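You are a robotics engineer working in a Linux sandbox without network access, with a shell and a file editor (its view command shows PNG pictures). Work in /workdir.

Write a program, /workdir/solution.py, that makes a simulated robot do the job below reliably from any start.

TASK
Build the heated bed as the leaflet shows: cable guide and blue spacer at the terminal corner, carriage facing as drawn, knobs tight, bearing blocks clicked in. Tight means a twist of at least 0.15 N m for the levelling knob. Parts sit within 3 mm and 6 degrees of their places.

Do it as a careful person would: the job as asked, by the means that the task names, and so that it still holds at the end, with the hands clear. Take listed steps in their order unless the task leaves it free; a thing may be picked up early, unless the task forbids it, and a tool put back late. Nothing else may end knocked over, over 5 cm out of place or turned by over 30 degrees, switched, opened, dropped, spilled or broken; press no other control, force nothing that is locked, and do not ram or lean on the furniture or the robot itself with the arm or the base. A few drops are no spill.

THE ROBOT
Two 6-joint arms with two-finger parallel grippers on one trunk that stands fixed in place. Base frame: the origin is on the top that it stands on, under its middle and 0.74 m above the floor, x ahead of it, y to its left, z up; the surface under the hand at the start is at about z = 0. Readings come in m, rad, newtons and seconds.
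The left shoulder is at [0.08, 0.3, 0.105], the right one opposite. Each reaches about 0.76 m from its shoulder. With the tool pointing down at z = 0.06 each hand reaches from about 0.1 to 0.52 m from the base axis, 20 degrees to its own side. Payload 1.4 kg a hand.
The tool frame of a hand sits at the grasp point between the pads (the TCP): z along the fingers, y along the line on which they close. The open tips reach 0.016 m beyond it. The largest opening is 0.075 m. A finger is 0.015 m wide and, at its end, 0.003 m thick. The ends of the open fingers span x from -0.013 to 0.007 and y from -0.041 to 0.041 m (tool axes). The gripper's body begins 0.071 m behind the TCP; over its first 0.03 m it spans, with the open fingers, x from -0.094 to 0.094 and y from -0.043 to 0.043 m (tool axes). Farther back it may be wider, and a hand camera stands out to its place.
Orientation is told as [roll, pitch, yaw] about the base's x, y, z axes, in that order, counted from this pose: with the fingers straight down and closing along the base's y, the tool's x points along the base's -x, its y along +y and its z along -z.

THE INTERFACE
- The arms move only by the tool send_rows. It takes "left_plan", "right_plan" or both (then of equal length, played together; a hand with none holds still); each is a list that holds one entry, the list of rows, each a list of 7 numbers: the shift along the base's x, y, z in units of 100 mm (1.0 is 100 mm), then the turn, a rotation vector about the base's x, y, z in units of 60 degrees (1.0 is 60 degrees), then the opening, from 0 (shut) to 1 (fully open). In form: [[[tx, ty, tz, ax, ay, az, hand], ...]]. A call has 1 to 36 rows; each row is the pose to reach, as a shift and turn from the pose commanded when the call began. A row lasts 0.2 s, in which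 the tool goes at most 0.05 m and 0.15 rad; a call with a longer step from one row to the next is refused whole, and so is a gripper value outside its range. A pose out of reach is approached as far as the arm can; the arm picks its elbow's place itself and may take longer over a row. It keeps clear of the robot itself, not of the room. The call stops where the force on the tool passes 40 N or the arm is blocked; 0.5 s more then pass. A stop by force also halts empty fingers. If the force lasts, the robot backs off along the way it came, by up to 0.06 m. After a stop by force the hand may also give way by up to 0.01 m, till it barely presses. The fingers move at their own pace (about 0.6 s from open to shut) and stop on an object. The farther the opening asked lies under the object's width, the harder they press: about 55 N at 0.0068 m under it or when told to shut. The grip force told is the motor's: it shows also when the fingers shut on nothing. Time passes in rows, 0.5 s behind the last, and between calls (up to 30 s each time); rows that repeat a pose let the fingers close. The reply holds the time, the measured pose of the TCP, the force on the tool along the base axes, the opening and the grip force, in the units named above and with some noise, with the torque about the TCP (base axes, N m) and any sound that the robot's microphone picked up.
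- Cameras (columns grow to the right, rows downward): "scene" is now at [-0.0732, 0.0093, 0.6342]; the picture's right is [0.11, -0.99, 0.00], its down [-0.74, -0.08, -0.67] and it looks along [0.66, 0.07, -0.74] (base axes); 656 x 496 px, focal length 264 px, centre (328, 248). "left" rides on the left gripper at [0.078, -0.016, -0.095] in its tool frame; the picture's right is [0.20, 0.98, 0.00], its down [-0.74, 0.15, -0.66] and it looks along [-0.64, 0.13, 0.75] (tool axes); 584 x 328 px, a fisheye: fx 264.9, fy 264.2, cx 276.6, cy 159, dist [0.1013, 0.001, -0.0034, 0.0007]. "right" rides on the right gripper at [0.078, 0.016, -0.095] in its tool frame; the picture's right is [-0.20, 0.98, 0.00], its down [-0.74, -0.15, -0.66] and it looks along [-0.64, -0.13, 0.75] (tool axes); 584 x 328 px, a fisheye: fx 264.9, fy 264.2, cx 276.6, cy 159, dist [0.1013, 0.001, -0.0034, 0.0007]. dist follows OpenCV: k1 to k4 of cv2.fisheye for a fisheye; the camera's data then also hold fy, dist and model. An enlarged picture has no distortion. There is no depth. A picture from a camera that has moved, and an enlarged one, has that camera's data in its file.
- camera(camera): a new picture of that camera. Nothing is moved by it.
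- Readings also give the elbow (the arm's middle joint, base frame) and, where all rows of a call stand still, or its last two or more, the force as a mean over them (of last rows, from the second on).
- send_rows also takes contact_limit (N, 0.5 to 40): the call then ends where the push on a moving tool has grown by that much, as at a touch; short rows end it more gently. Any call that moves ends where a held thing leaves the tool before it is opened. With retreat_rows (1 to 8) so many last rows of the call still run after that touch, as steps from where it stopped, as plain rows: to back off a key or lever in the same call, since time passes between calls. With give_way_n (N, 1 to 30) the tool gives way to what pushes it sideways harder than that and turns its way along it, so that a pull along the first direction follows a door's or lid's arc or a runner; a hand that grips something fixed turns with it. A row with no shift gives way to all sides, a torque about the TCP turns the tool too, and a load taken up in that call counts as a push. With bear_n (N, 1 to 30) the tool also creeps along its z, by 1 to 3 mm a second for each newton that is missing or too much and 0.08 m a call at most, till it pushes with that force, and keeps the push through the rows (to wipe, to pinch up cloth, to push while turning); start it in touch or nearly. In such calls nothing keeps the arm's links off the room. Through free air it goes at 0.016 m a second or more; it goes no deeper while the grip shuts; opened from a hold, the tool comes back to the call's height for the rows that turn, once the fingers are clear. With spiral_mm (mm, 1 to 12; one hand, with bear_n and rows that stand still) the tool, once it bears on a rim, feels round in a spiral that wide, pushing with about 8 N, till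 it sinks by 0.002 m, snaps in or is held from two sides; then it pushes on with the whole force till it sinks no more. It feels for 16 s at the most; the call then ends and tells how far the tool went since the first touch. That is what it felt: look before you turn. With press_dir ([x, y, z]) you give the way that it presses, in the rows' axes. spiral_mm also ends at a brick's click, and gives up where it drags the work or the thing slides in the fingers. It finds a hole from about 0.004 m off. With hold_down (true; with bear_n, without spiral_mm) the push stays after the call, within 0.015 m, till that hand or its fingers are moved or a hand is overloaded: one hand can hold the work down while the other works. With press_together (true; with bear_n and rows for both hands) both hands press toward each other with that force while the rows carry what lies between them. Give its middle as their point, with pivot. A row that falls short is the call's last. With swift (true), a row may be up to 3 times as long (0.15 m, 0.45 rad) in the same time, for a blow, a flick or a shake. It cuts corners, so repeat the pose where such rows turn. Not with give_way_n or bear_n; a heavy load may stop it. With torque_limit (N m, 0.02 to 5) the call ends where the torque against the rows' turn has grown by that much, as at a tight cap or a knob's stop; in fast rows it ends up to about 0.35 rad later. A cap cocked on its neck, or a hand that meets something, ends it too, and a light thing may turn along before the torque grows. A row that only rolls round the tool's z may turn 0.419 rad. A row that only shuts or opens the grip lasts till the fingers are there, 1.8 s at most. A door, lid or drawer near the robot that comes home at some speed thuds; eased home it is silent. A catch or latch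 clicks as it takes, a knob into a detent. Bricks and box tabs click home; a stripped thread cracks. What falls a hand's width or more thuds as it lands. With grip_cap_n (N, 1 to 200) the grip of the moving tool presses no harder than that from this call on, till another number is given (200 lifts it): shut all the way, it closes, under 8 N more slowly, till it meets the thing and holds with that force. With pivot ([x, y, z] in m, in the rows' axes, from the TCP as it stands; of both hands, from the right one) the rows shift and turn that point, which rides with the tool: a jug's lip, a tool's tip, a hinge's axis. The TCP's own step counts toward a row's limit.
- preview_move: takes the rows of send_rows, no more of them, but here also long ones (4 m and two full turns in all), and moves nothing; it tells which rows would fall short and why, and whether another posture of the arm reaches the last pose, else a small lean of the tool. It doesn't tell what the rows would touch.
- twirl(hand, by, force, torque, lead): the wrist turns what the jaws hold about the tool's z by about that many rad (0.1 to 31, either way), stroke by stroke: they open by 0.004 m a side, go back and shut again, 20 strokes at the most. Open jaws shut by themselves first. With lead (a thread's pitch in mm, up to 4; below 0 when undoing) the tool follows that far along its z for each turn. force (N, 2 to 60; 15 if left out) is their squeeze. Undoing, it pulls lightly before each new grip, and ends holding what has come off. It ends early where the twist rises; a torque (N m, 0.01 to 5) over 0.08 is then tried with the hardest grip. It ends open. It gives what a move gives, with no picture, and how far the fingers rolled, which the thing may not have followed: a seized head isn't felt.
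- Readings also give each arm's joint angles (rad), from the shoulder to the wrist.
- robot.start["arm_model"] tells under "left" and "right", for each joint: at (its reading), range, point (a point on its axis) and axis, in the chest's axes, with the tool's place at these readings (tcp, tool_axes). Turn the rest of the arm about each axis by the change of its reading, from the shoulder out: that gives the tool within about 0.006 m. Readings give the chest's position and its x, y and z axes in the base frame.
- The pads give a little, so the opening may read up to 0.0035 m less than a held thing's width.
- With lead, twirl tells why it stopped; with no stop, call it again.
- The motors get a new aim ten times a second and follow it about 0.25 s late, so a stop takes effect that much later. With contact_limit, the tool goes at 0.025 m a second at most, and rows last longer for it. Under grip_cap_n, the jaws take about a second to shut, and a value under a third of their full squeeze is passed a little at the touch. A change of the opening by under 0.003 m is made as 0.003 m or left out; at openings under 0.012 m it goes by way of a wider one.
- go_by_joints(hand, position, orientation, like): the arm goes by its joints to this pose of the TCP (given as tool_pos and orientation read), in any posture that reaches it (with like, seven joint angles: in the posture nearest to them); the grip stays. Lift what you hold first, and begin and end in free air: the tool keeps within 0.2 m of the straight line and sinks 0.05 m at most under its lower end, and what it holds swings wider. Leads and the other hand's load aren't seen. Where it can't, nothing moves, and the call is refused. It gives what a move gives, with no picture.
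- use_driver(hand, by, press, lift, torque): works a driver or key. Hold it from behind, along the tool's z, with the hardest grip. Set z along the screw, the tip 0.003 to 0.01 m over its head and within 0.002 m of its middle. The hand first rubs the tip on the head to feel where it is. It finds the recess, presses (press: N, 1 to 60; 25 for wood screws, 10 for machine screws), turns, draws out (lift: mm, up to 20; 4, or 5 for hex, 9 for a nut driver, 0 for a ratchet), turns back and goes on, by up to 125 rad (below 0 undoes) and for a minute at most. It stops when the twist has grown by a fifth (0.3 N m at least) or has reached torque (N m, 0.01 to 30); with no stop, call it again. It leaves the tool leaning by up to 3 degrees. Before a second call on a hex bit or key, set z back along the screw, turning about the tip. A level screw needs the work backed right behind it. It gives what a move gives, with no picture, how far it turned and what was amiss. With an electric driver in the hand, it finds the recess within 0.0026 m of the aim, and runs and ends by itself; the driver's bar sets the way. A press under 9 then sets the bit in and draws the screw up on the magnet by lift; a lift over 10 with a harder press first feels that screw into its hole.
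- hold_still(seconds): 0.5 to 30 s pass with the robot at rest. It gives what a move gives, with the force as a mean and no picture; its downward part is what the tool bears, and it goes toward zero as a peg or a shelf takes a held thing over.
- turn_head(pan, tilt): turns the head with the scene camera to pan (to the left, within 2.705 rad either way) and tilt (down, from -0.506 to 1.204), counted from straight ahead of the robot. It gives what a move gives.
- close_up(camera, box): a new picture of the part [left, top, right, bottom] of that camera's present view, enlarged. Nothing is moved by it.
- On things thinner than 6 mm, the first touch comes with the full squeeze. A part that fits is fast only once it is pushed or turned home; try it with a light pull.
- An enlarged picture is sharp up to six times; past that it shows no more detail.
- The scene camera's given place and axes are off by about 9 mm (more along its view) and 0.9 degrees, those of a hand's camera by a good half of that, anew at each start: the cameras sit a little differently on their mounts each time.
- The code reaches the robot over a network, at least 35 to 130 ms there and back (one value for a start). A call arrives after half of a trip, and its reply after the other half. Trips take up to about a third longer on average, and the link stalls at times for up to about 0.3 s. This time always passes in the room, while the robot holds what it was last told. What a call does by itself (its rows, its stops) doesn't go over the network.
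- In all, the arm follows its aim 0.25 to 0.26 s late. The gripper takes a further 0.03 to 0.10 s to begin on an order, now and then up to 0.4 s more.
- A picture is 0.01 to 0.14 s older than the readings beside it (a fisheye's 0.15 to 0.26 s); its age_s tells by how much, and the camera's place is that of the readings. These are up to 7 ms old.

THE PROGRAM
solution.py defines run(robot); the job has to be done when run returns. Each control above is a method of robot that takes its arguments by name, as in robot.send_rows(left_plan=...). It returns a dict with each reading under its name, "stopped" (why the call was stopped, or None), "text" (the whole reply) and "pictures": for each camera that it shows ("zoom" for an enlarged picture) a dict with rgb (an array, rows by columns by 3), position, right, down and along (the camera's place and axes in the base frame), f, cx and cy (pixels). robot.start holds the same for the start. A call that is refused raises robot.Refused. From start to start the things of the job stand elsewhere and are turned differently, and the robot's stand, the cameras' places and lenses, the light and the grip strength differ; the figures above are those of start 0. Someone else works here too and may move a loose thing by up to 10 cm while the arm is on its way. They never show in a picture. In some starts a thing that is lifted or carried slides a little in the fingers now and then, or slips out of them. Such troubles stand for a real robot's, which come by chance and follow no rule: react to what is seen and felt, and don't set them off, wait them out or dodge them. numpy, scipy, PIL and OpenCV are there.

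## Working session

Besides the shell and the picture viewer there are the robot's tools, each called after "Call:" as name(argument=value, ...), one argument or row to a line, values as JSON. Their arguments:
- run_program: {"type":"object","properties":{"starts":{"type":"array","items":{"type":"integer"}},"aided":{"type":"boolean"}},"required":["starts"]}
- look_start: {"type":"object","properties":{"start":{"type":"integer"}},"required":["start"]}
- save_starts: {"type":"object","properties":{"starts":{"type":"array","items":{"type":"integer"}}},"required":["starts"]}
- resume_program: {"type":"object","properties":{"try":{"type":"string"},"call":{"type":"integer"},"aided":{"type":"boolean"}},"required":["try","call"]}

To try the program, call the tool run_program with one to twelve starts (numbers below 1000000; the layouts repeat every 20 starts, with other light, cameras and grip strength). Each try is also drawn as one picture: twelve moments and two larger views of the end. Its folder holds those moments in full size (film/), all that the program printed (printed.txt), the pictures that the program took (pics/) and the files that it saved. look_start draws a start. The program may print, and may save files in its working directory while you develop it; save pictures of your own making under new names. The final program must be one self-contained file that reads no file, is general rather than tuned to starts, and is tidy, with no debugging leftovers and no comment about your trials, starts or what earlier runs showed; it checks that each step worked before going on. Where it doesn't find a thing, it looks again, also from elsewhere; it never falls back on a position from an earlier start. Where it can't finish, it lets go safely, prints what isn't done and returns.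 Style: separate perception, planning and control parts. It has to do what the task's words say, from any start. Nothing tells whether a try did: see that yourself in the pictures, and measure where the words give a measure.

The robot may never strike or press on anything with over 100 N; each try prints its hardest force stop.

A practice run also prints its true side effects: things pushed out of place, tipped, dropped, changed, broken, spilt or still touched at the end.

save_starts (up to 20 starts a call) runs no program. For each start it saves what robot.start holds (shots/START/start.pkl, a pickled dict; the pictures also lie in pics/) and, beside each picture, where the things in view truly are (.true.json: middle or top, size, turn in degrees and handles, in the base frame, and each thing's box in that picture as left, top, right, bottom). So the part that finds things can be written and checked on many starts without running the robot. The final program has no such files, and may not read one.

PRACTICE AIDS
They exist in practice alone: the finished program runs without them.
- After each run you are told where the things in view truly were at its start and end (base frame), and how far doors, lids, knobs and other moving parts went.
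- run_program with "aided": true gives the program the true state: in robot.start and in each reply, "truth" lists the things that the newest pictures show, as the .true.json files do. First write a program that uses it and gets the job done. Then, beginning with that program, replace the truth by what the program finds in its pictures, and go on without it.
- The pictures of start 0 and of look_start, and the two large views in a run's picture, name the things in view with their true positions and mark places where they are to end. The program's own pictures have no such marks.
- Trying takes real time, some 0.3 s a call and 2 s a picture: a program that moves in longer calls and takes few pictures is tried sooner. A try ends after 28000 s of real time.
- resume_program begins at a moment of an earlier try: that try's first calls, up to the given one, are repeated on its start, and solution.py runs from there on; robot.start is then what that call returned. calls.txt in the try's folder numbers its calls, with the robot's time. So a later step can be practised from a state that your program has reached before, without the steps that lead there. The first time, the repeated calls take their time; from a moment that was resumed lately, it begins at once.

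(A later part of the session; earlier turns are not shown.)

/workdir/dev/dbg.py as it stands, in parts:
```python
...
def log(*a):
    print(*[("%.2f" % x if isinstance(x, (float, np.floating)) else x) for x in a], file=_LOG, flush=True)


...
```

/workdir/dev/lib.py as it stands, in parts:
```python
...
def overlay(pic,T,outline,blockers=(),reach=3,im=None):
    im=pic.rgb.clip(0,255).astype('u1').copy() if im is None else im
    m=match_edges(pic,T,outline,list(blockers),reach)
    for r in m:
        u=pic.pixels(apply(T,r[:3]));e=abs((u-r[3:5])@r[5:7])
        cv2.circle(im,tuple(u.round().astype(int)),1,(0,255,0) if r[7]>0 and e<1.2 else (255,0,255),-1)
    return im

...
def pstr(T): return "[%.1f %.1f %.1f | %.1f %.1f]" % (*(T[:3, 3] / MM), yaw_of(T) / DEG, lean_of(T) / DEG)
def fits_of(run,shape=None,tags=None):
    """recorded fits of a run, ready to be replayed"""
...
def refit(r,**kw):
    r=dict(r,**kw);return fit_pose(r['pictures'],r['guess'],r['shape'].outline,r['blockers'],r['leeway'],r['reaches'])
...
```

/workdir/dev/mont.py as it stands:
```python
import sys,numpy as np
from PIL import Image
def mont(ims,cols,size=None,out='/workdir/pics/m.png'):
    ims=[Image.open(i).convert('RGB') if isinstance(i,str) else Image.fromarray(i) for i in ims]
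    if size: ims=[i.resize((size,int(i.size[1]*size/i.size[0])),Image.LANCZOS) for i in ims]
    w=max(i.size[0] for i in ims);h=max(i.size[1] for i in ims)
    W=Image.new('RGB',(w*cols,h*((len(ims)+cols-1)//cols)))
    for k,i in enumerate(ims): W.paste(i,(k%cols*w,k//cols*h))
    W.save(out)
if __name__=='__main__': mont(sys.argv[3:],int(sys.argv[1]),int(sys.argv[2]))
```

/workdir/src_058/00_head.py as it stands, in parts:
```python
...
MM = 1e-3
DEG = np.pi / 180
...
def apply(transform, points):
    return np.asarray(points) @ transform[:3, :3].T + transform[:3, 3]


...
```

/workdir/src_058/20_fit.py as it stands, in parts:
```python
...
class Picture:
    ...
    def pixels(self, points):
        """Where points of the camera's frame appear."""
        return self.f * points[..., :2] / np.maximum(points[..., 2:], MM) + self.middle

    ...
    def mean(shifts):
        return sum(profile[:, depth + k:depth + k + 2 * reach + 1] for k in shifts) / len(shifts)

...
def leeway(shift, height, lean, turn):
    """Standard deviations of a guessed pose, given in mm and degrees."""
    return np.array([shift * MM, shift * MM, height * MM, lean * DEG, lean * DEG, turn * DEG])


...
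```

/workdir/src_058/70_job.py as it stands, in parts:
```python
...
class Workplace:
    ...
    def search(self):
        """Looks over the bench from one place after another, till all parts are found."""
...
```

```bash
cd /workdir; cd runs/058_start230; python3 ../../dev/mont.py 4 400 d110_* d114_* d118_* d119_* d126_* d130_* d179_* d183_*; sed -n 1110,1146p log.txt | cut -c1-190
```

```text
CHECKPOINT held knob 2 calls 901 time 1006.80 real 1207
   .902 t1010.2 r n12 lag[-0.1  1.5 -2.   2.1  0.4  1.1] at[455.   -1.8  74.2] y-22.0 F[1.8 1.6 1.4] w38.5/21 Tz0.08   
   .903 t1011.2 r n2 lag[-0.2 -0.9 -1.4  1.1 -0.6  1.2] at[456.1  -4.6  55.4] y-22.4 F[4.7 5.8 1. ] w38.5/22 Tz0.03   
  fit knob ['d370'] [463.6 -7.7 37.7 | -22.9 0.9] -> [463.3 -7.3 36.6 | -23.3 0.8] 0.96 172 [0.12 0.02 0.06]
  in tool [1.4 0.0 19.4 | -179.4 151.8] -> [2.3 0.3 20.2 | -179.0 152.1] [-0.4   0.31 -1.13  0.06 -0.29 -0.33]
  fit heated bed ['d371'] [369.4 69.0 0.0 | -83.0 0.0] -> [371.1 71.2 2.1 | -83.2 0.6] 0.99 247 [0.15 0.13 0.16]
  fit heated bed ['d372', 'd373'] [371.1 71.2 2.1 | -83.2 0.6] -> [371.0 71.0 2.1 | -83.1 0.6] 1.00 362 [0.1  0.07 0.08]
   .907 t1013.1 r n2 lag[ 0.1 -1.1 -0.6  0.2 -0.6  1.2] at[457.8  -2.9  56.2] y-22.4 F[ 3.4  2.7 -0.5] w38.5/21 Tz-0.01   
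  fit knob ['d374'] [464.7 -5.0 37.3 | -23.2 0.2] -> [464.7 -5.1 37.3 | -23.1 0.2] 0.93 171 [0.13 0.02 0.06]
  in tool [2.3 0.3 20.2 | -179.0 152.1] -> [2.4 0.3 20.2 | -179.2 152.1] [-0.03 -0.02 -0.02 -0.05  0.01  0.12]
  fit heated bed ['d375'] [371.0 71.0 0.0 | -83.1 0.0] -> [370.8 71.1 1.8 | -83.2 0.5] 1.00 255 [0.15 0.13 0.16]
  fit heated bed ['d376', 'd377'] [370.8 71.1 1.8 | -83.2 0.5] -> [370.7 70.8 2.1 | -83.1 0.5] 1.00 356 [0.11 0.07 0.08]
   .911 t1014.8 r n1 lag[ 0.2 -1.5  0.3 -0.  -0.7  1.2] at[459.5  -0.9  57.5] y-22.4 F[4.8 4.6 0.8] w38.5/21 Tz-0.02   
   .912 t1015.6 r n1 lag[ 0.2 -1.3  0.1  0.3 -0.5  1.3] at[459.4  -0.4  58.7] y-22.3 F[5.1 6.6 0.6] w38.5/22 Tz0.01   
   .913 t1016.6 r n1 lag[ 0.1 -0.8 -1.5  1.8 -0.6  1.3] at[458.7  -0.7  64.1] y-22.3 F[ 5.   4.7 -0.6] w38.5/21 Tz0.00   
   .914 t1017.4 r n1 lag[ 0.1  1.1 -0.8  1.5 -0.3  1.4] at[459.9   1.5  58.2] y-22.2 F[-8.1 -7.6 -1.2] w38.5/22 Tz-0.01   
   .915 t1018.2 r n1 lag[ 0.2 -0.4 -0.   0.8  0.6  1.2] at[456.5  -2.2  59.8] y-22.4 F[-3.2 -3.3 -2.6] w38.5/21 Tz0.06   
   .916 t1019.1 r n1 lag[ 0.2 -0.5  0.2  0.4  0.4  0.5] at[458.4  -1.2  59.5] y-22.2 F[4.  4.5 1. ] w38.5/21 Tz-0.07   
  centred [ -0.29   0.28 -13.19]
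   .917 t1020.0 r n1 lag[ 0.2 -0.9 -0.6  1.2 -0.6  1.2] at[458.3  -1.3  51.5] y-22.2 F[-3.5 -3.7 -0.9] w38.5/22 Tz0.05   
  down [-0.18  0.34 -5.17  0.44 -0.27 -0.16]
   .918 t1021.0 r n1 lag[-0.1  0.5 -0.6  1.2  0.1  0.8] at[460.4   0.5  55.6] y-22.1 F[-8.4 -9.4 -2.5] w38.5/21 Tz-0.01   
   .919 t1022.0 r n1 lag[ 0.   0.4 -0.3  1.1  0.1  0.7] at[460.7   0.8  56.2] y-22.1 F[-5.  -3.6 -1.5] w45.6/0 Tz-0.02   
   .920 t1023.0 r n1 lag[ 0.   0.4 -0.2  1.4  0.1  0.7] at[462.7   2.6  75. ] y-22.1 F[-3.5 -3.8 -1. ] w45.6/0 Tz-0.01   
  fit heated bed ['d378'] [370.7 70.8 0.0 | -83.1 0.0] -> [370.2 72.1 1.1 | -83.2 0.5] 0.96 209 [0.16 0.14 0.22]
  fit heated bed ['d379', 'd380'] [370.2 72.1 1.1 | -83.2 0.5] -> [370.1 72.0 1.3 | -83.1 0.5] 0.90 301 [0.11 0.08 0.11]
  fit knob ['d381'] [464.4 -2.4 28.6 | -83.1 0.5] -> [464.0 -1.6 27.5 | -89.2 0.4] 0.08 15 [0.23 0.49 0.47]
  fit knob ['d382'] [464.4 -2.4 28.6 | -73.1 0.5] -> [464.3 -1.9 26.6 | -71.9 0.6] 0.06 12 [0.52 0.59 0.54]
  fit knob ['d383'] [464.4 -2.4 28.6 | -63.1 0.5] -> [465.8 -3.1 28.0 | -64.3 1.0] 0.07 14 [0.51 0.48 0.54]
  fit knob ['d384'] [464.5 -2.4 27.3 | -83.1 0.5] -> [463.0 1.5 25.4 | -84.5 10.5] 0.09 18 [0.54 0.89 0.62]
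  fit knob ['d385'] [464.5 -2.4 27.3 | -68.1 0.5] -> [464.9 -2.6 27.9 | -66.1 7.6] 0.07 14 [0.7  0.67 0.87]
  fit knob ['d386'] [464.4 -2.4 31.3 | -83.1 0.5] -> [466.3 -4.3 28.0 | -93.1 6.7] 0.08 15 [0.36 1.04 0.96]
  fit knob ['d387'] [464.4 -2.4 31.3 | -68.1 0.5] -> [464.8 -3.3 28.9 | -65.6 5.7] 0.07 13 [0.7  0.67 0.8 ]
  fit knob ['d388'] [464.4 -2.5 35.4 | -83.1 0.5] -> [466.1 -4.2 28.3 | -93.8 6.2] 0.10 21 [0.31 1.18 1.07]
  fit knob ['d389'] [464.4 -2.5 35.4 | -68.1 0.5] -> [460.6 -3.9 34.4 | -72.6 2.9] 0.05 11 [1.23 1.45 1.37]
  seat knob 2 [-0.83 -0.31  1.15  0.03 -0.12 -6.04] 0.08
TROUBLE install the knob 2 is not seen in its place 
```

View /workdir/pics/m.png

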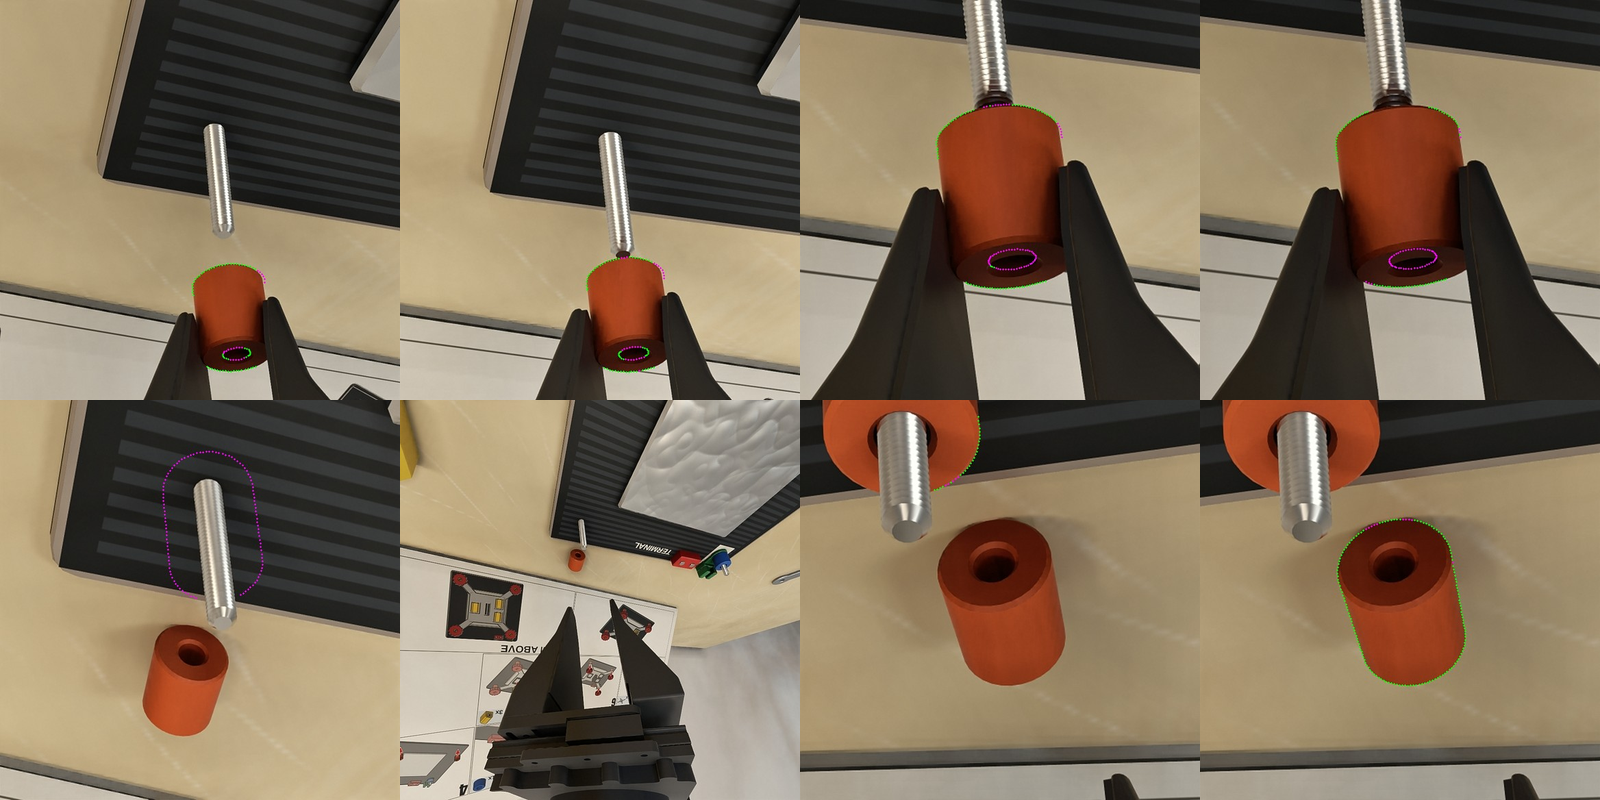

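```bash
cd /workdir; cat dev/dbg.py | head -70; grep -n -A1 "^91[5-9]\b" runs/058_start230/calls.txt | cut -c1-300 | head; cat src/40_arm.py
```

```text
import pickle, time, traceback
from PIL import Image
np.set_printoptions(precision=2, suppress=True, linewidth=200)
_LOG = open("log.txt", "a")
_T0 = time.time()
_N = [0, 0]
LAST = [None]


def log(*a):
    print(*[("%.2f" % x if isinstance(x, (float, np.floating)) else x) for x in a], file=_LOG, flush=True)


def pstr(T):
    return "[%.1f %.1f %.1f | %.1f %.1f]" % (*(T[:3, 3] / MM), yaw_of(T) / DEG, lean_of(T) / DEG)


def trace(hand, aims, options):
    r = hand.reply
    T = hand.tool
    log("   .%d t%.1f %s n%d lag%s at%s y%.1f F%s w%.1f/%.0f" % (_N[1], r["time"], hand.side[0], len(aims), ((hand.aim - hand.motors) / DEG).round(1), (T[:3, 3] / MM).round(1), tool_yaw(T) / DEG, hand.force, hand.width / MM, r[hand.side + "_finger_force"]), "Tz%.2f" % r[hand.side + "_ft_torque"][2],
        options or "", (r["stopped"] or "")[:90], [l for l in r["text"].splitlines() if not re.match(r"time|left_|right_|chest|head|stops so|stopped|\w+ joints allow", l)] or "")


def shot(name, pic, *fits):
    im = pic.rgb.clip(0, 255).astype("u1").copy()
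    for T, outline, blockers in fits:
        for r in match_edges(pic, T, outline, list(blockers), 3):
            u = pic.pixels(apply(T, r[:3]))
            cv2.circle(im, tuple(int(v) for v in u.round()), 1, (0, 255, 0) if r[7] > 0 and abs((u - r[3:5]) @ r[5:7]) < 1.2 else (255, 0, 255), -1)
    _N[0] += 1
    Image.fromarray(im).save("d%03d_%s.jpg" % (_N[0], name.replace(" ", "_")), quality=90)
    return "d%03d" % _N[0]


class Counted:
    def __init__(s, robot):
        s._r = robot
        s.start = robot.start
        s.Refused = robot.Refused

    def __getattr__(s, k):
        f = getattr(s._r, k)

        def g(**kw):
            r = f(**kw)
            _N[1] += 1
            LAST[0] = r
            return r
        return g


for _k, _s in enumerate(TIPPED_SHAPES): _s.name = "t%d %s" % (_k, _s.upright.name)
_SHAPES = {s.name: s for s in (BED, CARRIAGE) + SMALL_SHAPES + TIPPED_SHAPES}
_SAVED = []
_DONE = []


def _pack(x, job):
    if isinstance(x, Shape):
        return ("@shape", x.name)
    if isinstance(x, Arm):
        return ("@arm", [h.arm for h in job.hands].index(x))
    if isinstance(x, Part):
        return ("@part", x.shape.name, x.pose)
    if isinstance(x, Slot):
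        return ("@slot", x.name)
    if isinstance(x, tuple) and hasattr(x, "_fields"):
915:915 1018.2 s send_rows
916:916 1019.1 s send_rows
917:917 1020.0 s send_rows
918:918 1021.0 s send_rows
919:919 1022.0 s send_rows
920-920 1023.0 s send_rows


# ----------------------------------------------------------------------------
# Planning
# ----------------------------------------------------------------------------

JOINTS = [0, 1, 3, 4, 5, 6]
FINGERS_DOWN = np.diag([-1.0, 1.0, -1.0])
JOINT_MARGIN = 0.07
# A nearly straight elbow makes the arm swing, so it counts as near its limit: bends and the room that they count as.
ELBOW_BENDS, ELBOW_ROOMS = (0, 0.45, 0.8, 1.2, 3), (-1, 0, JOINT_MARGIN, 0.3, 2)


def tool_pose(position, yaw, tilt):
    """The fingers point down and lean by tilt toward the heading yaw; they close across it."""
    return pose(position, yaw) @ turned([0, -tilt, 0]) @ pose(rotation=FINGERS_DOWN)


def tool_yaw(tool):
    return np.arctan2(-tool[..., 0, 1], tool[..., 1, 1])


class Arm:
    """The kinematics of one arm, as it reads and as it truly is.

    The true tool is the read one with an offset on each joint and on the arm's
    base; the camera has an offset on its mount.  All are found by calibrate.
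    """

    SPREADS = np.repeat([0.05, 5 * MM, 0.007, 20 * MM, 0.01], [6, 3, 3, 3, 3])

    def __init__(self, model, chest, mount):
        self.home, self.limits = np.array(model["at"])[JOINTS], np.array(model["range"])[JOINTS]
        self.points = np.array(model["point"])[JOINTS] + chest
        self.axes = unit(np.array(model["axis"])[JOINTS])
        self.tool = pose(np.array(model["tcp"]) + chest, rotation=np.array(model["tool_axes"]).T)
        self.tool[:3, :3] = Rotation.from_matrix(self.tool[:3, :3]).as_matrix()
        self.foot = self.points[0] * [1, 1, 0]
        self.read_mount, self.wrist = mount, WRIST + [CAMERA_CASE.moved(mount)]
        self.set_errors(np.zeros(18))

    def set_errors(self, errors):
        self.errors = errors
        self.offsets, self.base = errors[:6], motion(errors[12:])
        self.mount = self.read_mount @ motion(errors[6:12])

    def links(self, joints):
        """How each link has moved from its home, for rows of joint angles."""
        moves, current = [], np.eye(4)
        for point, axis, angle in zip(self.points, self.axes, np.moveaxis(joints - self.home, -1, 0)):
            cross = np.cross(np.eye(3), axis)
            angle = np.asarray(angle)[..., None, None]
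            turn = np.eye(3) + np.sin(angle) * cross + (1 - np.cos(angle)) * (cross @ cross)
            step = np.zeros(turn.shape[:-2] + (4, 4))
            step[..., :3, :3], step[..., :3, 3], step[..., 3, 3] = turn, point - turn @ point, 1
            current = current @ step
            moves.append(current)
        return np.stack(moves, -3)

    def read_tool(self, joints):
        return self.links(joints)[..., -1, :, :] @ self.tool

    def true_tool(self, joints):
        return self.base @ self.read_tool(joints + self.offsets)

    def solve(self, tools, seed=None):
        """The readings that bring the true tool to each pose, and how far they stay inside their ranges."""
        goals = invert(self.base) @ np.reshape(tools, (-1, 4, 4))
        if seed is None:
            joints = np.tile(self.home, (len(goals), 1))
            away = goals[:, :3, 3] - self.foot
            swing, sense = np.arctan2(away[:, 1], away[:, 0]), np.sign(self.axes[0, 2])
            joints[:, 0], joints[:, 5] = sense * swing, sense * wrap(swing - tool_yaw(goals))
        else:
            joints = np.broadcast_to(seed + self.offsets, (len(goals), 6)).copy()
        for _ in range(25):
            moves = self.links(joints)
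            tool = moves[:, -1] @ self.tool
            miss = np.c_[goals[:, :3, 3] - tool[:, :3, 3], 0.2 * rotation_vector(goals @ tool.transpose(0, 2, 1))]
            if abs(miss).max() < 1e-6:
                break
            axes = np.einsum("nkij,kj->nki", moves[..., :3, :3], self.axes)
            points = np.einsum("nkij,kj->nki", moves[..., :3, :3], self.points) + moves[..., :3, 3]
            columns = np.concatenate([np.cross(axes, tool[:, None, :3, 3] - points), 0.2 * axes], -1)
            step = np.linalg.solve(columns @ columns.transpose(0, 2, 1) + 1e-5 * np.eye(6), columns @ miss[..., None])
            joints += step[..., 0] / np.maximum(1, abs(step).max(1) / 0.4)
        middles = self.limits.mean(1)
        joints = middles + wrap(joints - self.offsets - middles)
        room = np.minimum(joints - self.limits[:, 0], self.limits[:, 1] - joints)
        room[:, 2] = np.minimum(room[:, 2], np.interp(joints[:, 2], ELBOW_BENDS, ELBOW_ROOMS))
        return joints, np.where(np.linalg.norm(miss, axis=1) < 0.2 * MM, room.min(1), -1.0)

    def postures(self, tools, seed=None):
        """The readings for poses that have to be in reach."""
        joints, room = self.solve(tools, seed)
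        if room.min() < 0:
            raise Trouble("a pose is out of the arm's reach")
        return joints

    def calibrate(self, views):
        """Fits the errors to views, each of joint readings and the camera's true pose."""
        joints, cameras = (np.array(column) for column in zip(*views))

        def misfit(scaled):
            self.set_errors(scaled * self.SPREADS)
            gaps = invert(self.true_tool(joints) @ self.mount) @ cameras
            return np.c_[gaps[:, :3, 3] / (0.7 * MM), rotation_vector(gaps) / (0.2 * DEG)]

        def residuals(scaled):
            values = misfit(scaled).ravel()
            return np.r_[values / (1 + (values / 2) ** 2) ** 0.25, scaled]

        return np.linalg.norm(misfit(least_squares(residuals, self.errors / self.SPREADS).x), axis=1)
```

```bash
cd /workdir/dev; cat > t27.py <<'EOF'
"""movement of the hand on relax after 'down', and z change over first strokes"""
import re,glob,sys,numpy as np
np.set_printoptions(precision=1,suppress=True,linewidth=170)
pat=re.compile(r"\s+\.\d+ t\S+ ([lr]) n(\d+) lag\[(.*?)\] at\[(.*?)\] y\S+ F\[(.*?)\]")
def P(l):
    m=pat.match(l)
    return m and (m[1],np.array(m[3].split(),float),np.array(m[4].split(),float),np.array(m[5].split(),float))
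rel={};st=[];thr=[];dn={}
for d in sorted(sum([glob.glob('../runs/%s*'%r) for r in sys.argv[1:]],[])):
    try: L=open(d+'/log.txt').read().splitlines()
    except: continue
    name=None;last=None
    for i,l in enumerate(L):
        if l.startswith('leg'): name=re.match(r'leg (\w+ \w+|\w+)',l)[1].split()[0];tilt=re.search(r'(left|right) \S+ (\S+)',l)[2]
        p=P(l)
        if p: last=p
        if l.startswith('  down'):
            nx=next(P(x) for x in L[i+1:] if P(x))
            foot=np.array([80,300 if last[0]=='l' else -300])
            v=np.array(re.search(r'\[(.*)\]',l)[1].split(),float)
            rel.setdefault(name,[]).append((*(nx[2]-last[2]),np.linalg.norm(last[2][:2]-foot),float(tilt),d[8:],i))
            dn.setdefault(name,[]).append((-v[2],d[8:],i))
        if l.startswith('  threaded'):
            thr.append((name,*np.array(re.search(r'\[(.*)\]',l)[1].split(),float)[:3],d[8:],i))
        if l.startswith('stroke 0 '):
            a,b=[P(x) for x in L[i+1:i+3]]
            if a and b:
                foot=np.array([80,300 if a[0]=='l' else -300])
                st.append((b[2][2]-a[2][2],np.linalg.norm(a[2][:2]-foot),d[8:],i))
for k,v in rel.items():
    a=np.array([x[:5] for x in v]);print(k,len(v),'dz pct',np.percentile(a[:,2],[0,5,50,95,99,100]),'lat',np.percentile(np.hypot(a[:,0],a[:,1]),[50,95,99,100]))
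    print('   ',[(round(x[2],1),int(x[3]),x[4],x[5]) for x in sorted(v,key=lambda x:-x[2])[:4]])
    print('   down',np.percentile([x[0] for x in dn[k]],[0,5,50,90,95,99,100]),[(x[0],x[1],x[2]) for x in sorted(dn[k],key=lambda x:-x[0])[:7]])
a=np.array([x[:2] for x in st]);print('stroke0',len(a),np.percentile(a[:,0],[0,5,50,95,99,100]),[(round(x[0],1),int(x[1]),x[2]) for x in sorted(st,key=lambda x:-x[0])[:8]])
a=np.array([x[1:4] for x in thr]);lat=np.hypot(a[:,0],a[:,1]);print('threaded lat',len(a),np.percentile(lat,[50,90,95,99,100]))
print([(x[0],round(float(np.hypot(x[1],x[2])),1),x[3],x[4],x[5]) for x in sorted(thr,key=lambda x:-np.hypot(x[1],x[2]))[:14]])
EOF
python3 t27.py 04 05 | sed 's/np.float64//g'
```

```text
cable 83 dz pct [0.  0.1 0.5 1.2 1.7 2.1] lat [0.3 0.8 0.9 1. ]
    [((2.1), 435, 8.0, '054_start181'), ((1.6), 409, 15.0, '058_start249'), ((1.3), 490, 22.0, '058_start216'), ((1.3), 491, 22.0, '048_start146')]
   down [-1.8 -1.5 -0.4  0.2  0.3  5.5 26.5] [((26.5), '043_start123', 92), ((0.93), '053_start172', 206), ((0.67), '058_start212', 292), ((0.42), '058_start219', 148), ((0.32), '058_start218', 102), ((0.27), '054_start185', 96), ((0.26), '048_start152', 101)]
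blue 78 dz pct [-0.1  0.1  0.5  1.3  2.2  3. ] lat [0.3 0.9 1.  1. ]
    [((3.0), 457, 22.0, '043_start131'), ((1.9), 391, 15.0, '055_start189'), ((1.7), 489, 22.0, '053_start174'), ((1.3), 447, 15.0, '040_start111')]
   down [-1.7 -1.4 -0.5 -0.3 -0.   4.1 11.7] [((11.68), '053_start174', 458), ((1.79), '058_start217', 175), ((0.15), '055_start173', 311), ((0.01), '043_start125', 313), ((-0.04), '054_start185', 189), ((-0.14), '048_start146', 252), ((-0.21), '058_start214', 220)]
orange 234 dz pct [-0.8  0.   0.4  1.1  1.8  2.1] lat [0.3 0.9 1.2 1.5]
    [((2.1), 498, 28.0, '043_start130'), ((2.1), 481, 28.0, '058_start230'), ((2.0), 466, 22.0, '053_start176'), ((1.5), 525, 28.0, '055_start186')]
   down [-1.8 -1.3 -0.6 -0.3  0.  20.9 27. ] [((27.02), '058_start230', 396), ((22.16), '048_start155', 415), ((21.37), '058_start215', 411), ((20.0), '048_start140', 363), ((18.13), '043_start130', 288), ((14.23), '053_start175', 715), ((9.66), '043_start121', 292)]
carriage 74 dz pct [0.2 0.3 0.6 1.1 2.  2.1] lat [0.4 0.7 1.1 1.5]
    [((2.1), 455, 15.0, '056_start211'), ((2.0), 418, 15.0, '043_start124'), ((1.2), 346, 8.0, '043_start128'), ((1.2), 375, 8.0, '048_start155')]
   down [-0.8 -0.3  0.2  0.7  0.9  1.2  1.3] [((1.27), '056_start202', 386), ((1.13), '053_start171', 591), ((0.97), '043_start127', 470), ((0.91), '058_start217', 533), ((0.9), '056_start201', 452), ((0.82), '048_start140', 564), ((0.71), '056_start205', 455)]
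knob 269 dz pct [-0.9 -0.4  0.4  1.   2.   4.1] lat [0.3 0.9 1.3 2.8]
    [((4.1), 482, 28.0, '058_start230'), ((2.1), 474, 22.0, '052_start161'), ((2.1), 455, 15.0, '055_start173'), ((2.0), 499, 28.0, '058_start249')]
   down [2.6 3.7 4.8 5.2 5.3 6.3 6.8] [((6.8), '055_start189', 690), ((6.56), '055_start189', 1048), ((6.44), '055_start199', 779), ((6.24), '055_start199', 935), ((6.18), '048_start143', 876), ((5.94), '058_start219', 823), ((5.78), '052_start167', 1773)]
stroke0 307 [-2.2 -1.  -0.1  0.9  2.   3.7] [((3.7), 449, '058_start218'), ((2.7), 412, '052_start169'), ((2.6), 508, '052_start161'), ((2.0), 448, '052_start161'), ((1.8), 494, '048_start158'), ((1.5), 386, '052_start165'), ((1.4), 394, '055_start189'), ((1.2), 381, '052_start165')]
threaded lat 351 [0.7 1.4 1.7 3.7 8.2]
[('orange', 8.2, (-0.32), '053_start172', 615), ('orange', 4.2, (-2.3), '053_start172', 506), ('orange', 3.9, (-2.77), '058_start230', 402), ('orange', 3.7, (-1.12), '058_start249', 370), ('orange', 3.7, (-2.68), '058_start249', 754), ('blue', 3.4, (1.06), '053_start174', 395), ('blue', 3.4, (-13.15), '053_start174', 464), ('orange', 3.3, (-2.45), '058_start230', 394), ('orange', 3.0, (-4.85), '053_start175', 712), ('blue', 2.7, (-8.92), '055_start186', 257), ('orange', 2.5, (-1.57), '058_start249', 543), ('blue', 2.3, (-3.19), '048_start157', 195), ('blue', 2.3, (-5.15), '056_start201', 184), ('orange', 2.2, (1.22), '048_start140', 310)]
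```

```bash
cd /workdir; n=$(grep -n "TROUBLE" runs/058_start219/log.txt | head -1 | cut -d: -f1); sed -n "$((n-12)),$((n+26))p" runs/058_start219/log.txt | cut -c1-200
```

```text
  fit cable guide ['d023'] [76.6 -47.2 0.0 | -100.0 0.0] -> [76.6 -45.9 0.4 | -113.5 0.1] 0.93 183 [0.03 0.04 0.09]
  fit cable guide ['d024'] [92.3 -52.9 0.0 | 60.0 0.0] -> [91.9 -53.5 4.0 | 65.8 0.1] 0.28 53 [0.08 0.11 0.32]
      preview [91.5 -51.6 15.5 | -173.5 180.0] every row is in reach
   .60 t80.5 l n1 lag[-0.3  0.5  0.2 -0.5  0.5  0.6] at[ 93.5 -53.9  42.9] y6.0 F[ 0.7 -1.2  2. ] w36.0/0 Tz-0.07   
   .61 t81.3 l n1 lag[-0.3  0.8  0.3 -0.3  0.5  0.7] at[ 94.7 -55.   36.9] y6.3 F[-1.7  1.1  1.1] w36.0/0 Tz-0.02   
   .62 t82.0 l n1 lag[-0.3  0.7  0.4 -0.6  0.4  0.5] at[ 95.1 -54.4  30.6] y6.7 F[-0.5  1.1  1.9] w36.0/0 Tz-0.02   
   .63 t82.8 l n1 lag[-0.2  0.4  0.8 -0.8 -0.2 -0.6] at[ 94.8 -55.5  26.8] y6.7 F[0.  0.  1.2] w36.0/0 Tz0.03   
   .64 t83.6 l n1 lag[ 0.2 -0.8  0.5 -0.5  0.2 -0.5] at[ 94.9 -53.7  24.4] y6.6 F[ 1.9 -3.6 -0.9] w36.0/0 Tz0.02   
  fit cable guide ['d025'] [76.6 -45.9 0.4 | -113.5 0.0] -> [76.0 -46.2 0.9 | -113.2 0.1] 0.93 215 [0.03 0.03 0.07]
   .66 t85.5 l n1 lag[ 0.  -0.6  0.3 -0.2  0.3 -0.5] at[ 94.1 -54.3  24.4] y6.5 F[ 1.3 -2.9  0.3] w21.0/15 Tz0.03 {'grip_cap_n': 20}  
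   .67 t86.3 l n1 lag[-0.  -0.8 -0.8  0.4  0.4 -0.1] at[ 94.2 -52.6  42.7] y6.4 F[-0.9 -1.4 -2.7] w21.0/16 Tz0.02   
CHECKPOINT held cable guide calls 67 time 86.30 real 120
TROUBLE install no clear way for the hand 
CHECKPOINT trouble 67 calls 67 time 86.30 real 128
   .68 t91.5 l n1 lag[-0.1 -0.2 -0.2 -0.  -0.1 -0.1] at[ 94.3 -53.2  43. ] y6.4 F[-1.1 -0.1  0.7] w21.0/16 Tz0.00   
   .69 t92.5 l n2 lag[-0.1 -1.4  0.1  0.1 -0.1 -0.2] at[ 94.7 -55.3  76.5] y6.4 F[-0.8  1.9 -2.7] w21.0/16 Tz-0.01   
      preview [158.1 142.0 15.5 | 120.0 180.0] every row is in reach
      preview [158.1 142.0 15.5 | 120.0 180.0] every row is in reach
TROUBLE install no clear way for the hand 
CHECKPOINT trouble 71 calls 71 time 92.50 real 140
   .72 t97.6 l n1 lag[-0.2 -0.2  0.1  0.  -0.1  0. ] at[ 94.8 -55.8  76.5] y6.4 F[-0.3  2.9 -0.9] w21.0/16 Tz0.03   
      preview [163.7 143.6 15.5 | 150.0 180.0] every row is in reach
      preview [163.7 143.6 15.5 | 150.0 180.0] every row is in reach
   .75 t104.2 l n20 lag[-0.2  0.2  0.6 -0.4 -0.3 -0.1] at[164.  136.9  50. ] y-30.3 F[ 0.8 -0.1  2.7] w21.0/17 Tz-0.01   
   .76 t105.2 l n2 lag[-0.4 -0.   0.4 -0.2  0.5 -0.7] at[164.6 139.6  33.7] y-30.1 F[ 0.1 -0.4  1.6] w21.0/16 Tz0.04   
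  fit cable guide ['d026'] [154.5 156.4 10.2 | -149.8 0.2] -> [154.3 156.9 10.7 | -149.5 0.3] 0.82 151 [0.04 0.04 0.1 ]
  in tool [17.2 9.7 23.4 | -60.3 179.6] -> [17.1 9.6 23.1 | -60.6 179.4] [-0.06 -0.57  0.48 -0.06 -0.11  0.27]
   .79 t106.2 l n1 lag[-0.3  0.2  0.3 -0.3  0.4 -0.9] at[165.7 140.3  30.5] y-30.0 F[-1.1 -0.3  1.4] w21.0/16 Tz0.07   
   .80 t106.9 l n1 lag[-0.1  0.2  0.2 -0.1  0.3 -0.6] at[165.  140.   26.5] y-31.1 F[0.  0.3 1.4] w21.0/17 Tz0.03   
   .81 t107.7 l n1 lag[-0.4  0.2  0.5 -0.3 -0.6  0. ] at[165.5 138.8  23.8] y-30.6 F[-0.7  0.2  1.4] w21.0/16 Tz-0.03   
   .82 t108.5 l n1 lag[-0.3  0.3  0.9 -0.8 -0.2 -0.5] at[165.4 139.2  23. ] y-30.3 F[ 0.5 -1.5  4.5] w21.0/16 Tz0.02   
   .83 t109.2 l n1 lag[-0.1 -0.1 -0.1  0.1 -0.1  0. ] at[165.3 139.3  23.2] y-30.3 F[-0.4  1.1  0. ] w21.0/16 Tz-0.04   
   .84 t110.0 l n1 lag[-0.  -0.1 -0.1  0.1 -0.1  0.1] at[165.3 139.3  23.2] y-30.3 F[ 0.1  0.1 -0.7] w28.0/0 Tz0.00   
   .85 t110.8 l n1 lag[-0.2 -0.6 -0.8  0.6 -0.1 -0.2] at[163.9 140.7  44.6] y-30.4 F[ 0.5  0.2 -3.6] w28.0/0 Tz-0.08   
  parts d027 [('kn', '[284.2 -147.6 0.0 | 15.0 0.0]'), ('kn', '[387.6 -192.4 0.0 | 0.0 0.0]'), ('be', '[452.0 -253.2 0.0 | 60.0 0.0]'), ('ca', '[154.5 157.4 0.0 | -150.0 0.0]'), ('or', '[220.1 -123.0 
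      preview [226.0 147.5 17.7 | 83.4 172.0] every row is in reach
      preview [165.5 137.9 13.7 | 120.0 156.0] every row is in reach
      preview [226.5 152.7 17.7 | -96.6 156.0] every row is in reach
leg cable guide left 90 -24.00 [154.5 157.4 0.0 | -150.0 0.0]  [226.5 123.7 4.0 | -6.6 0.0] -0.56 -0.98
```

```bash
cd /workdir; for s in 212 249; do n=$(grep -n "TROUBLE" runs/058_start$s/log.txt | head -1 | cut -d: -f1); head -n $((n+60)) runs/058_start$s/log.txt | grep "^leg\|STALL\|centred\|threaded\|TROUBLE\|  down" | tail -28 | cut -c1-150; echo; done
```

```text
leg cable guide left 90 -12.00 [202.5 -23.9 -0.0 | -120.0 0.0]  [286.9 239.0 4.0 | 22.5 0.0] -0.21 -1.06
  centred [  0.15  -0.03 -33.43]
  STALL [ -1.69   0.07 -29.62]
  centred [ -0.18   0.18 -31.15]
  STALL [ -1.29   0.07 -29.  ]
  centred [ -0.01  -0.05 -33.34]
  STALL [ -1.85  -1.01 -29.21]
  centred [  0.02   0.4  -32.92]
  STALL [ -1.65  -0.08 -29.5 ]
  centred [ -0.25   0.19 -33.39]
  STALL [ -2.03   0.67 -29.56]
  centred [  0.14   0.37 -33.49]
  STALL [ -1.69   0.69 -29.41]
  centred [ -0.22  -0.35 -31.68]
  STALL [ -0.65   1.19 -29.66]
  centred [ -0.05   0.34 -33.11]
  STALL [ -1.38   0.53 -29.24]
TROUBLE install the cable guide does not go on 
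leg cable guide left -90 8.00 [219.1 -20.8 -0.0 | 120.0 0.0]  [287.2 239.1 4.0 | 22.6 0.0] 0.61 0.03
  centred [ -0.13  -0.26 -31.55]

  centred [  0.1    0.42 -32.41]
  STALL [ -0.84  -0.99 -29.86]
  centred [  0.12   0.02 -33.22]
  threaded [-0.44 -0.33 -2.88 -0.1   0.4  -0.13]
  down [-0.54  0.6   0.72 -0.11  0.1   0.01]
leg orange spacer 1 right 0 28.00 [326.8 -299.6 0.0 | 0.0 0.0]  [474.2 -22.5 4.0 | 25.0 0.0] 0.52 -0.24
  centred [  0.36  -0.39 -32.14]
  threaded [-3.53  1.19 -1.12  0.4   5.33  0.07]
  STALL [ -1.09  -1.21 -26.48]
  centred [ -0.19   0.12 -33.42]
  STALL [ -1.45  -1.27 -29.69]
  centred [ -0.12   0.08 -32.94]
  STALL [ -1.38  -0.88 -29.06]
  centred [ -0.79   0.23 -34.01]
  STALL [ -0.58  -0.35 -28.89]
  centred [  1.13  -0.43 -32.94]
  threaded [ -2.42  -0.53  -1.57  -9.65 -14.64  -0.16]
  STALL [ -1.07  -0.67 -26.35]
  centred [ -1.12  -1.08 -33.41]
  STALL [ -3.23  -1.71 -28.4 ]
  centred [ -0.6   -0.3  -32.92]
  STALL [ -0.26  -0.28 -28.13]
  centred [  0.5   -1.78 -33.87]
  STALL [ -1.61  -1.   -28.36]
TROUBLE install the orange spacer 1 does not go on 
leg orange spacer 1 right 0 28.00 [310.4 -300.4 0.0 | 0.0 0.0]  [471.0 -25.7 4.0 | 39.3 0.0] 0.52 -0.18
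  centred [  0.2    0.21 -31.77]
  threaded [-3.52  1.01 -2.68  0.18  1.74  0.09]
```

```bash
cd /workdir/dev; cat > t28.py <<'EOF'
"""tight vs wide measurement of the held part (first is_threaded after a sight), and stalls"""
import re,glob,sys,numpy as np
np.set_printoptions(precision=2,suppress=True,linewidth=170)
rows=[]
cam=np.array([0.078,0,-0.095])*1000
for d in sorted(sum([glob.glob('../runs/%s*'%r) for r in sys.argv[1:]],[])):
    try: L=open(d+'/log.txt').read().splitlines()
    except: continue
    stalls=0;done=True
    for i,l in enumerate(L):
        if l.startswith('leg'): name=l.split()[1];m=re.search(r'(left|right) \S+ (\S+)',l);tilt=float(m[2]);side=m[1];stalls=0;done=False
        if 'STALL' in l: stalls+=1
        if l.startswith('  threaded') and not done and name in('orange','blue'):
            a,b=[np.array(x.split(),float) for x in re.findall(r'\[([-\d. ]+) \|',L[i-1])[:2]]
            u=(a-cam)/np.linalg.norm(a-cam)
            t=np.array(re.search(r'\[(.*)\]',l)[1].split(),float)
            rows.append((d[8:],side,name,tilt,(b-a)@u,stalls,t[0]));done=True
import collections
by=collections.defaultdict(list)
for r in rows: by[r[3]].append(r)
for t in sorted(by): 
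    a=np.array([r[4:] for r in by[t]]);print(t,len(a),'depth change mean %.2f sd %.2f'%(a[:,0].mean(),a[:,0].std()),'stalls %.2f'%a[:,1].mean())
by=collections.defaultdict(list)
for r in rows: by[r[0],r[1]].append(r)
m=[(k,np.mean([r[4] for r in v]),np.std([r[4] for r in v]),len(v)) for k,v in by.items() if len(v)>1]
print('within-run sd',np.mean([x[2] for x in m]),'between',np.std([x[1] for x in m]))
EOF
python3 t28.py 048 05; cat ../runs/058_start230/pics/3[01]?_zoom.json | python3 -c "
import sys,re
print(re.findall(r'\"(?:f|cx|cy)\": [\d.]+',sys.stdin.read())[:24])"
```

```text
-12.0 1 depth change mean -0.97 sd 0.00 stalls 0.00
0.0 3 depth change mean -0.58 sd 0.14 stalls 1.00
8.0 106 depth change mean -0.48 sd 0.40 stalls 0.32
15.0 80 depth change mean -0.41 sd 0.48 stalls 0.20
22.0 48 depth change mean -0.68 sd 1.37 stalls 0.56
28.0 23 depth change mean -1.26 sd 1.77 stalls 0.65
within-run sd 0.4105224763543267 between 0.5972492064841368
['"f": 1680.2', '"cx": 348.5', '"cy": 416.4', '"f": 1680.2', '"cx": 348.5', '"cy": 416.4', '"f": 280.4', '"cx": 285.2', '"cy": 337.2', '"f": 280.4', '"cx": 285.2', '"cy": 337.2', '"f": 1280.3', '"cx": 302.9', '"cy": 734.2']
```

```bash
cd /workdir/dev; sed -n 30,60p lib.py; sed -n 79,135p ../src/10_models.py
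```

```text
        ks=[np.argmin(abs(keys-p).sum(1)) for p in r['pics']]
        r['pictures']=[Picture(dict(index[k][1],rgb=np.array(Image.open(index[k][0][:-4]+'png').convert('RGB'))),r['gains']) for k in ks]
        r['blockers']=[Solid(c) for c in r['blockers']];r['shape']=SHAPES[r['shape']]
        yield r
def refit(r,**kw):
    r=dict(r,**kw);return fit_pose(r['pictures'],r['guess'],r['shape'].outline,r['blockers'],r['leeway'],r['reaches'])
def rawof(run,tag):
    """the raw zoom picture (balanced) behind a debug picture"""
    from PIL import Image
    d=glob.glob('/workdir/runs/%s*'%run)[0];a=np.array(Image.open(glob.glob(d+'/d%03d_*'%tag)[0])).astype('f4')
    best=None
    for j in sorted(glob.glob(d+'/pics/*zoom.png')):
        im=Image.open(j)
        if im.size!=a.shape[1::-1]: continue
        b=np.array(im.convert('RGB')).astype('f4');g=a.mean((0,1))/b.mean((0,1));e=abs(a[::4,::4]-b[::4,::4]*g).mean()
        if best is None or e<best[0]: best=(e,j,g,b)
        if e<1.5: break
    return Picture(dict(json.load(open(best[1][:-3]+'json')),rgb=best[3]),best[2])
def planner_of(run,ck):
    d0=glob.glob('/workdir/runs/%s*'%run)[0];d=pickle.load(open(d0+'/ck_%s.pkl'%ck,'rb'));st=pickle.load(open(d0+'/ck_start.pkl','rb'))
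    b=Bench();b.bed,b.leaflet=d['bed'],d['leaflet'];b.loose=[Part(SHAPES[n],p) for n,p in d['loose']]
    b.mounted={s for t in b.steps for s in t if s.name in d['mounted']}
    arms=[armof(st,h) for h in ('right','left')]
    for a,e in zip(arms,d['hands']): a.set_errors(e['errors'])
    return Planner(b,arms,lambda a,p:True)
def sstr(P,s): return '%s y%d t%d m%.2f'%('RL'[P.arms.index(s.hold.arm)],s.hold.yaw,round(s.hold.tilt/DEG),s.merit)
    def outline(self, eye, f, reach):
        """The edges seen from the eye, in groups of samples, colour test and weight."""
        def leaves(inner, outer):
            return self.colour(inner) * (1 - self.colour(outer))

        step = self.step(eye, f)
        rim = silhouette(self.solids, eye, step, self.fillers)
        # Seen at a grazing angle, a top face may shine too pale for its colour to be told.
        grazing = eye[2] - self.height < 0.4 * np.linalg.norm(eye[:2])
        groups = [(rim[rim[:, 2] < self.height - MM] if grazing else rim, leaves, 1.0)]
        if self.hole and reach < self.hole[0] * 4 / step and eye[2] > self.hole[1]:
            radius, height, test = self.hole
            groups.append((unhidden(circle_edges(height * UP, radius, step), self.solids[1:], eye, -MM), test, 0.5))
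        return groups


STUD_PITCH, STUD_TOP, BED_TOP = 85 * MM, 34 * MM, 4 * MM
STUDS = np.array([(-1, 1, 0), (1, 1, 0), (1, -1, 0), (-1, -1, 0)]) * STUD_PITCH
POCKETS = np.array([(-36, 24, 3), (-36, -24, 3), (36, 0, 3)]) * MM
POCKET_DEPTH = 6 * MM


class Bed(Shape):
    """The bed as it lies; the first stud is the one at the terminal corner."""

    def __init__(self):
        self.studs = [cylinder(2.5, 4, 34, 0.9, stud[:2] / MM, 12) for stud in STUDS]
        self.raised = [box(-62, 62, -62, 62, 4, 9.5), box(-63, -29, 92, 111, 4, 16)]
        body = [box(-110, 110, -110, 110, 0, 4)] + self.raised
        super().__init__("heated bed", body + self.studs, body + [box(-2.5, 2.5, -2.5, 2.5, 4, 34).moved(pose(stud))
                                                                  for stud in STUDS])
        step = 2.5 * MM
        self.decal = np.vstack(rectangle_edges(*np.array([-108, 108, -108, 108, 4]) * MM, step, 3 * MM))
        self.pad = np.vstack(rectangle_edges(*np.array([-62, 62, -62, 62, 7]) * MM, 2 * step, 4 * MM))
        sides = rectangle_edges(*np.array([-97.2, -72.9, 72.9, 108, 4]) * MM, step / 2, 2 * MM)
        self.patch = np.vstack([sides[0], sides[1], sides[3]])
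        lines = [(2.537 + 5.21 * k + 1.32 * side, side) for k in range(-20, 20) for side in (-1, 1)]
        stripes = np.vstack([line_edges((-0.1, y * MM, BED_TOP), (0.1, y * MM, BED_TOP), (0, side, 0), 8 * MM)
                             for y, side in lines])
        x, y = stripes[:, 0] / MM, stripes[:, 1] / MM
        printed = ((abs(x) < 57) & (abs(y) > 84)) | ((x < -70) & (y > 70))
        self.stripes = stripes[~printed & (np.maximum(abs(x), abs(y)) > 66)]

    def outline(self, eye, f, reach):
        def flat(edges):
            return unhidden(edges, self.raised + self.studs, eye, MM)

        groups = [(flat(self.decal), black_on_table if reach > 8 else black_inside, 1.0)]
        if reach > 5:
            return groups + [(self.pad, grey_on_black, 0.5)]
        sights = self.stripes[:, :3] - eye
        widths = 2.6 * MM * f * np.hypot(sights[:, 0], sights[:, 2]) / (sights ** 2).sum(1)
        shafts = np.vstack([stud.rim(eye, 1.5 * MM) for stud in self.studs])
        shafts = shafts[(abs(shafts[:, 5]) > 0.99) & (np.linalg.norm(shafts[:, :3] - eye, axis=1) < f * 0.5 * MM)]
        return groups + [(flat(self.patch), grey_on_black, 1.0), (shafts, grey_on_black, 0.5),
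                         (flat(self.stripes[widths > reach + 1]), stripe, 0.5)]
```

```bash
cd /workdir/dev; grep -n "def keepfit" -A14 dbg.py | head -30; sed -n 186,222p ../src/10_models.py; cat > t29.py <<'EOF'
from lib import *
ims=[]
for r in fits_of('058_start230',tags=[110,114,118,119]):
    for name,lw in (('tight',r['leeway']),('lean3',leeway(1.5,1.5,3,4)*[1,1,1,1,1,.001]),('lean8',leeway(3,3,8,4)*[1,1,1,1,1,.001])):
        f=refit(r,leeway=lw,reaches=(12,6,4,3,3))
        print(r['tag'],name,pstr(r['camera']@f.pose),'%.2f'%f.support,f.count,np.sqrt(np.diag(f.spread))[:5]/np.repeat([MM,DEG],[3,2]))
        if name!='lean3':
            im=overlay(r['pictures'][-1],f.pose,r['shape'].outline,r['blockers'])
            c=r['pictures'][-1].pixels(apply(f.pose,r['shape'].centre)).astype(int);s=int(r['pictures'][-1].f*.15)
            ims.append(cv2.resize(im[max(c[1]-s,0):c[1]+s,max(c[0]-s,0):c[0]+s],(450,450)))
from PIL import Image
Image.fromarray(np.vstack([np.hstack(ims[0::2]),np.hstack(ims[1::2])])).save('../pics/m.png')
EOF
python3 t29.py
```

```text
142:def keepfit(tag, hand, shape, guess, pictures, blockers, leeway, reaches):
143-    pickle.dump(dict(tag=tag, shape=shape.name, guess=guess, camera=hand.camera, tool=hand.tool, gains=hand.gains, leeway=leeway, reaches=reaches,
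144-                     blockers=[b.corners.astype("f4") for b in blockers], pics=[(p.f, *(p.middle + 0.5), *p.read_pose[:3, 3]) for p in pictures]), _FITS)
145-    _FITS.flush()
146-
147-
148-def verdict(job):
149-    """errors of the finished bed from the truth, in aided runs"""
150-    job.head.turn(0, 1.0)
151-    T = job.robot.camera(camera="scene").get("truth") or []
152-    pickle.dump(T, open("truth_end.pkl", "wb"))


class Block(Shape):
    def __init__(self):
        section = ((10.3, 0), (11, 0.7), (11, 21), (7, 26))
        corners = [(x * side, y, z) for x, z in section for side in (-1, 1) for y in (-16, 16)]
        solids = [Solid(np.array(corners) * MM)]
        super().__init__("bearing block", solids, solids, YELLOW, np.pi)
        self.creases = np.vstack([line_edges(*np.array([(x * side, y, z) for y in (-13, 13)]) * MM, (side, 0, 1), MM)
                                  for x, z in section[-2:] for side in (-1, 1)])

    def outline(self, eye, f, reach):
        """The silhouette, and the creases within it, which tell how the block leans."""
        inside = self.creases[self.hull.hides(eye, self.creases[:, :3], -0.5 * MM, True)]
        creases = unhidden(inside, self.solids, eye, -0.3 * MM)
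        return super().outline(eye, f, reach) + [(creases, yellow_crease, 1.0)] * (reach < 13)


class Tipped(Shape):
    """A shape that has fallen over: turned by a yaw, and then by an angle about y.

    rest is the pose of the upright shape in this one's frame, whose origin is under the point to be gripped (mm).
    """

    def __init__(self, shape, yaw, angle, point=None):
        rest = turned([0, angle * DEG, 0]) @ pose(yaw=yaw * DEG)
        rest = rest @ pose(-shape.centre if point is None else -np.array(point) * MM)
        self.waist = -apply(rest, shape.corners)[:, 2].min()
        rest = raised(rest, self.waist)
        super().__init__("tipped " + shape.name, placed(shape.solids, rest), placed(shape.rough, rest), shape.colour,
                         2 * np.pi if shape.period else np.pi, fillers=placed(shape.fillers, rest))
        self.upright, self.rest = shape, rest


BED, CARRIAGE, KNOB, GUIDE, BLOCK = Bed(), Carriage(), make_knob(), make_guide(), Block()
SHORT_SPACER, TALL_SPACER = make_spacer("blue spacer", 14, BLUE), make_spacer("orange spacer", 18, ORANGE)
SMALL_SHAPES = (KNOB, BLOCK, GUIDE, TALL_SPACER, SHORT_SPACER)
110 tight [467.4 -5.2 46.3 | 40.0 0.6] 0.88 75 [0.21 0.06 0.1  0.24 0.41]
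110 lean3 [467.4 -5.3 46.3 | 40.0 0.7] 0.87 74 [0.24 0.07 0.11 0.26 0.49]
110 lean8 [467.3 -5.3 46.3 | 40.0 0.7] 0.88 74 [0.24 0.07 0.11 0.25 0.47]
114 tight [467.9 -4.9 39.7 | 39.3 0.1] 0.82 75 [0.2  0.06 0.09 0.23 0.38]
114 lean3 [467.7 -5.0 39.8 | 39.3 0.4] 0.83 76 [0.21 0.06 0.1  0.23 0.4 ]
114 lean8 [467.7 -5.0 39.8 | 39.3 0.5] 0.82 75 [0.21 0.06 0.1  0.24 0.39]
118 tight [468.7 -3.7 32.8 | 39.7 0.5] 0.74 106 [0.15 0.04 0.06 0.21 0.35]
118 lean3 [470.0 -3.1 32.4 | 39.7 4.9] 0.70 88 [0.09 0.03 0.05 0.27 0.2 ]
118 lean8 [470.0 -3.0 32.3 | 39.7 4.9] 0.71 89 [0.09 0.03 0.05 0.26 0.2 ]
119 tight [469.7 -3.2 32.3 | 39.6 1.7] 0.66 85 [0.15 0.04 0.06 0.24 0.35]
119 lean3 [471.4 -2.2 31.6 | 39.7 5.7] 0.64 79 [0.1  0.03 0.06 0.29 0.22]
119 lean8 [471.5 -2.2 31.6 | 39.7 5.8] 0.64 79 [0.1  0.03 0.07 0.3  0.22]
```

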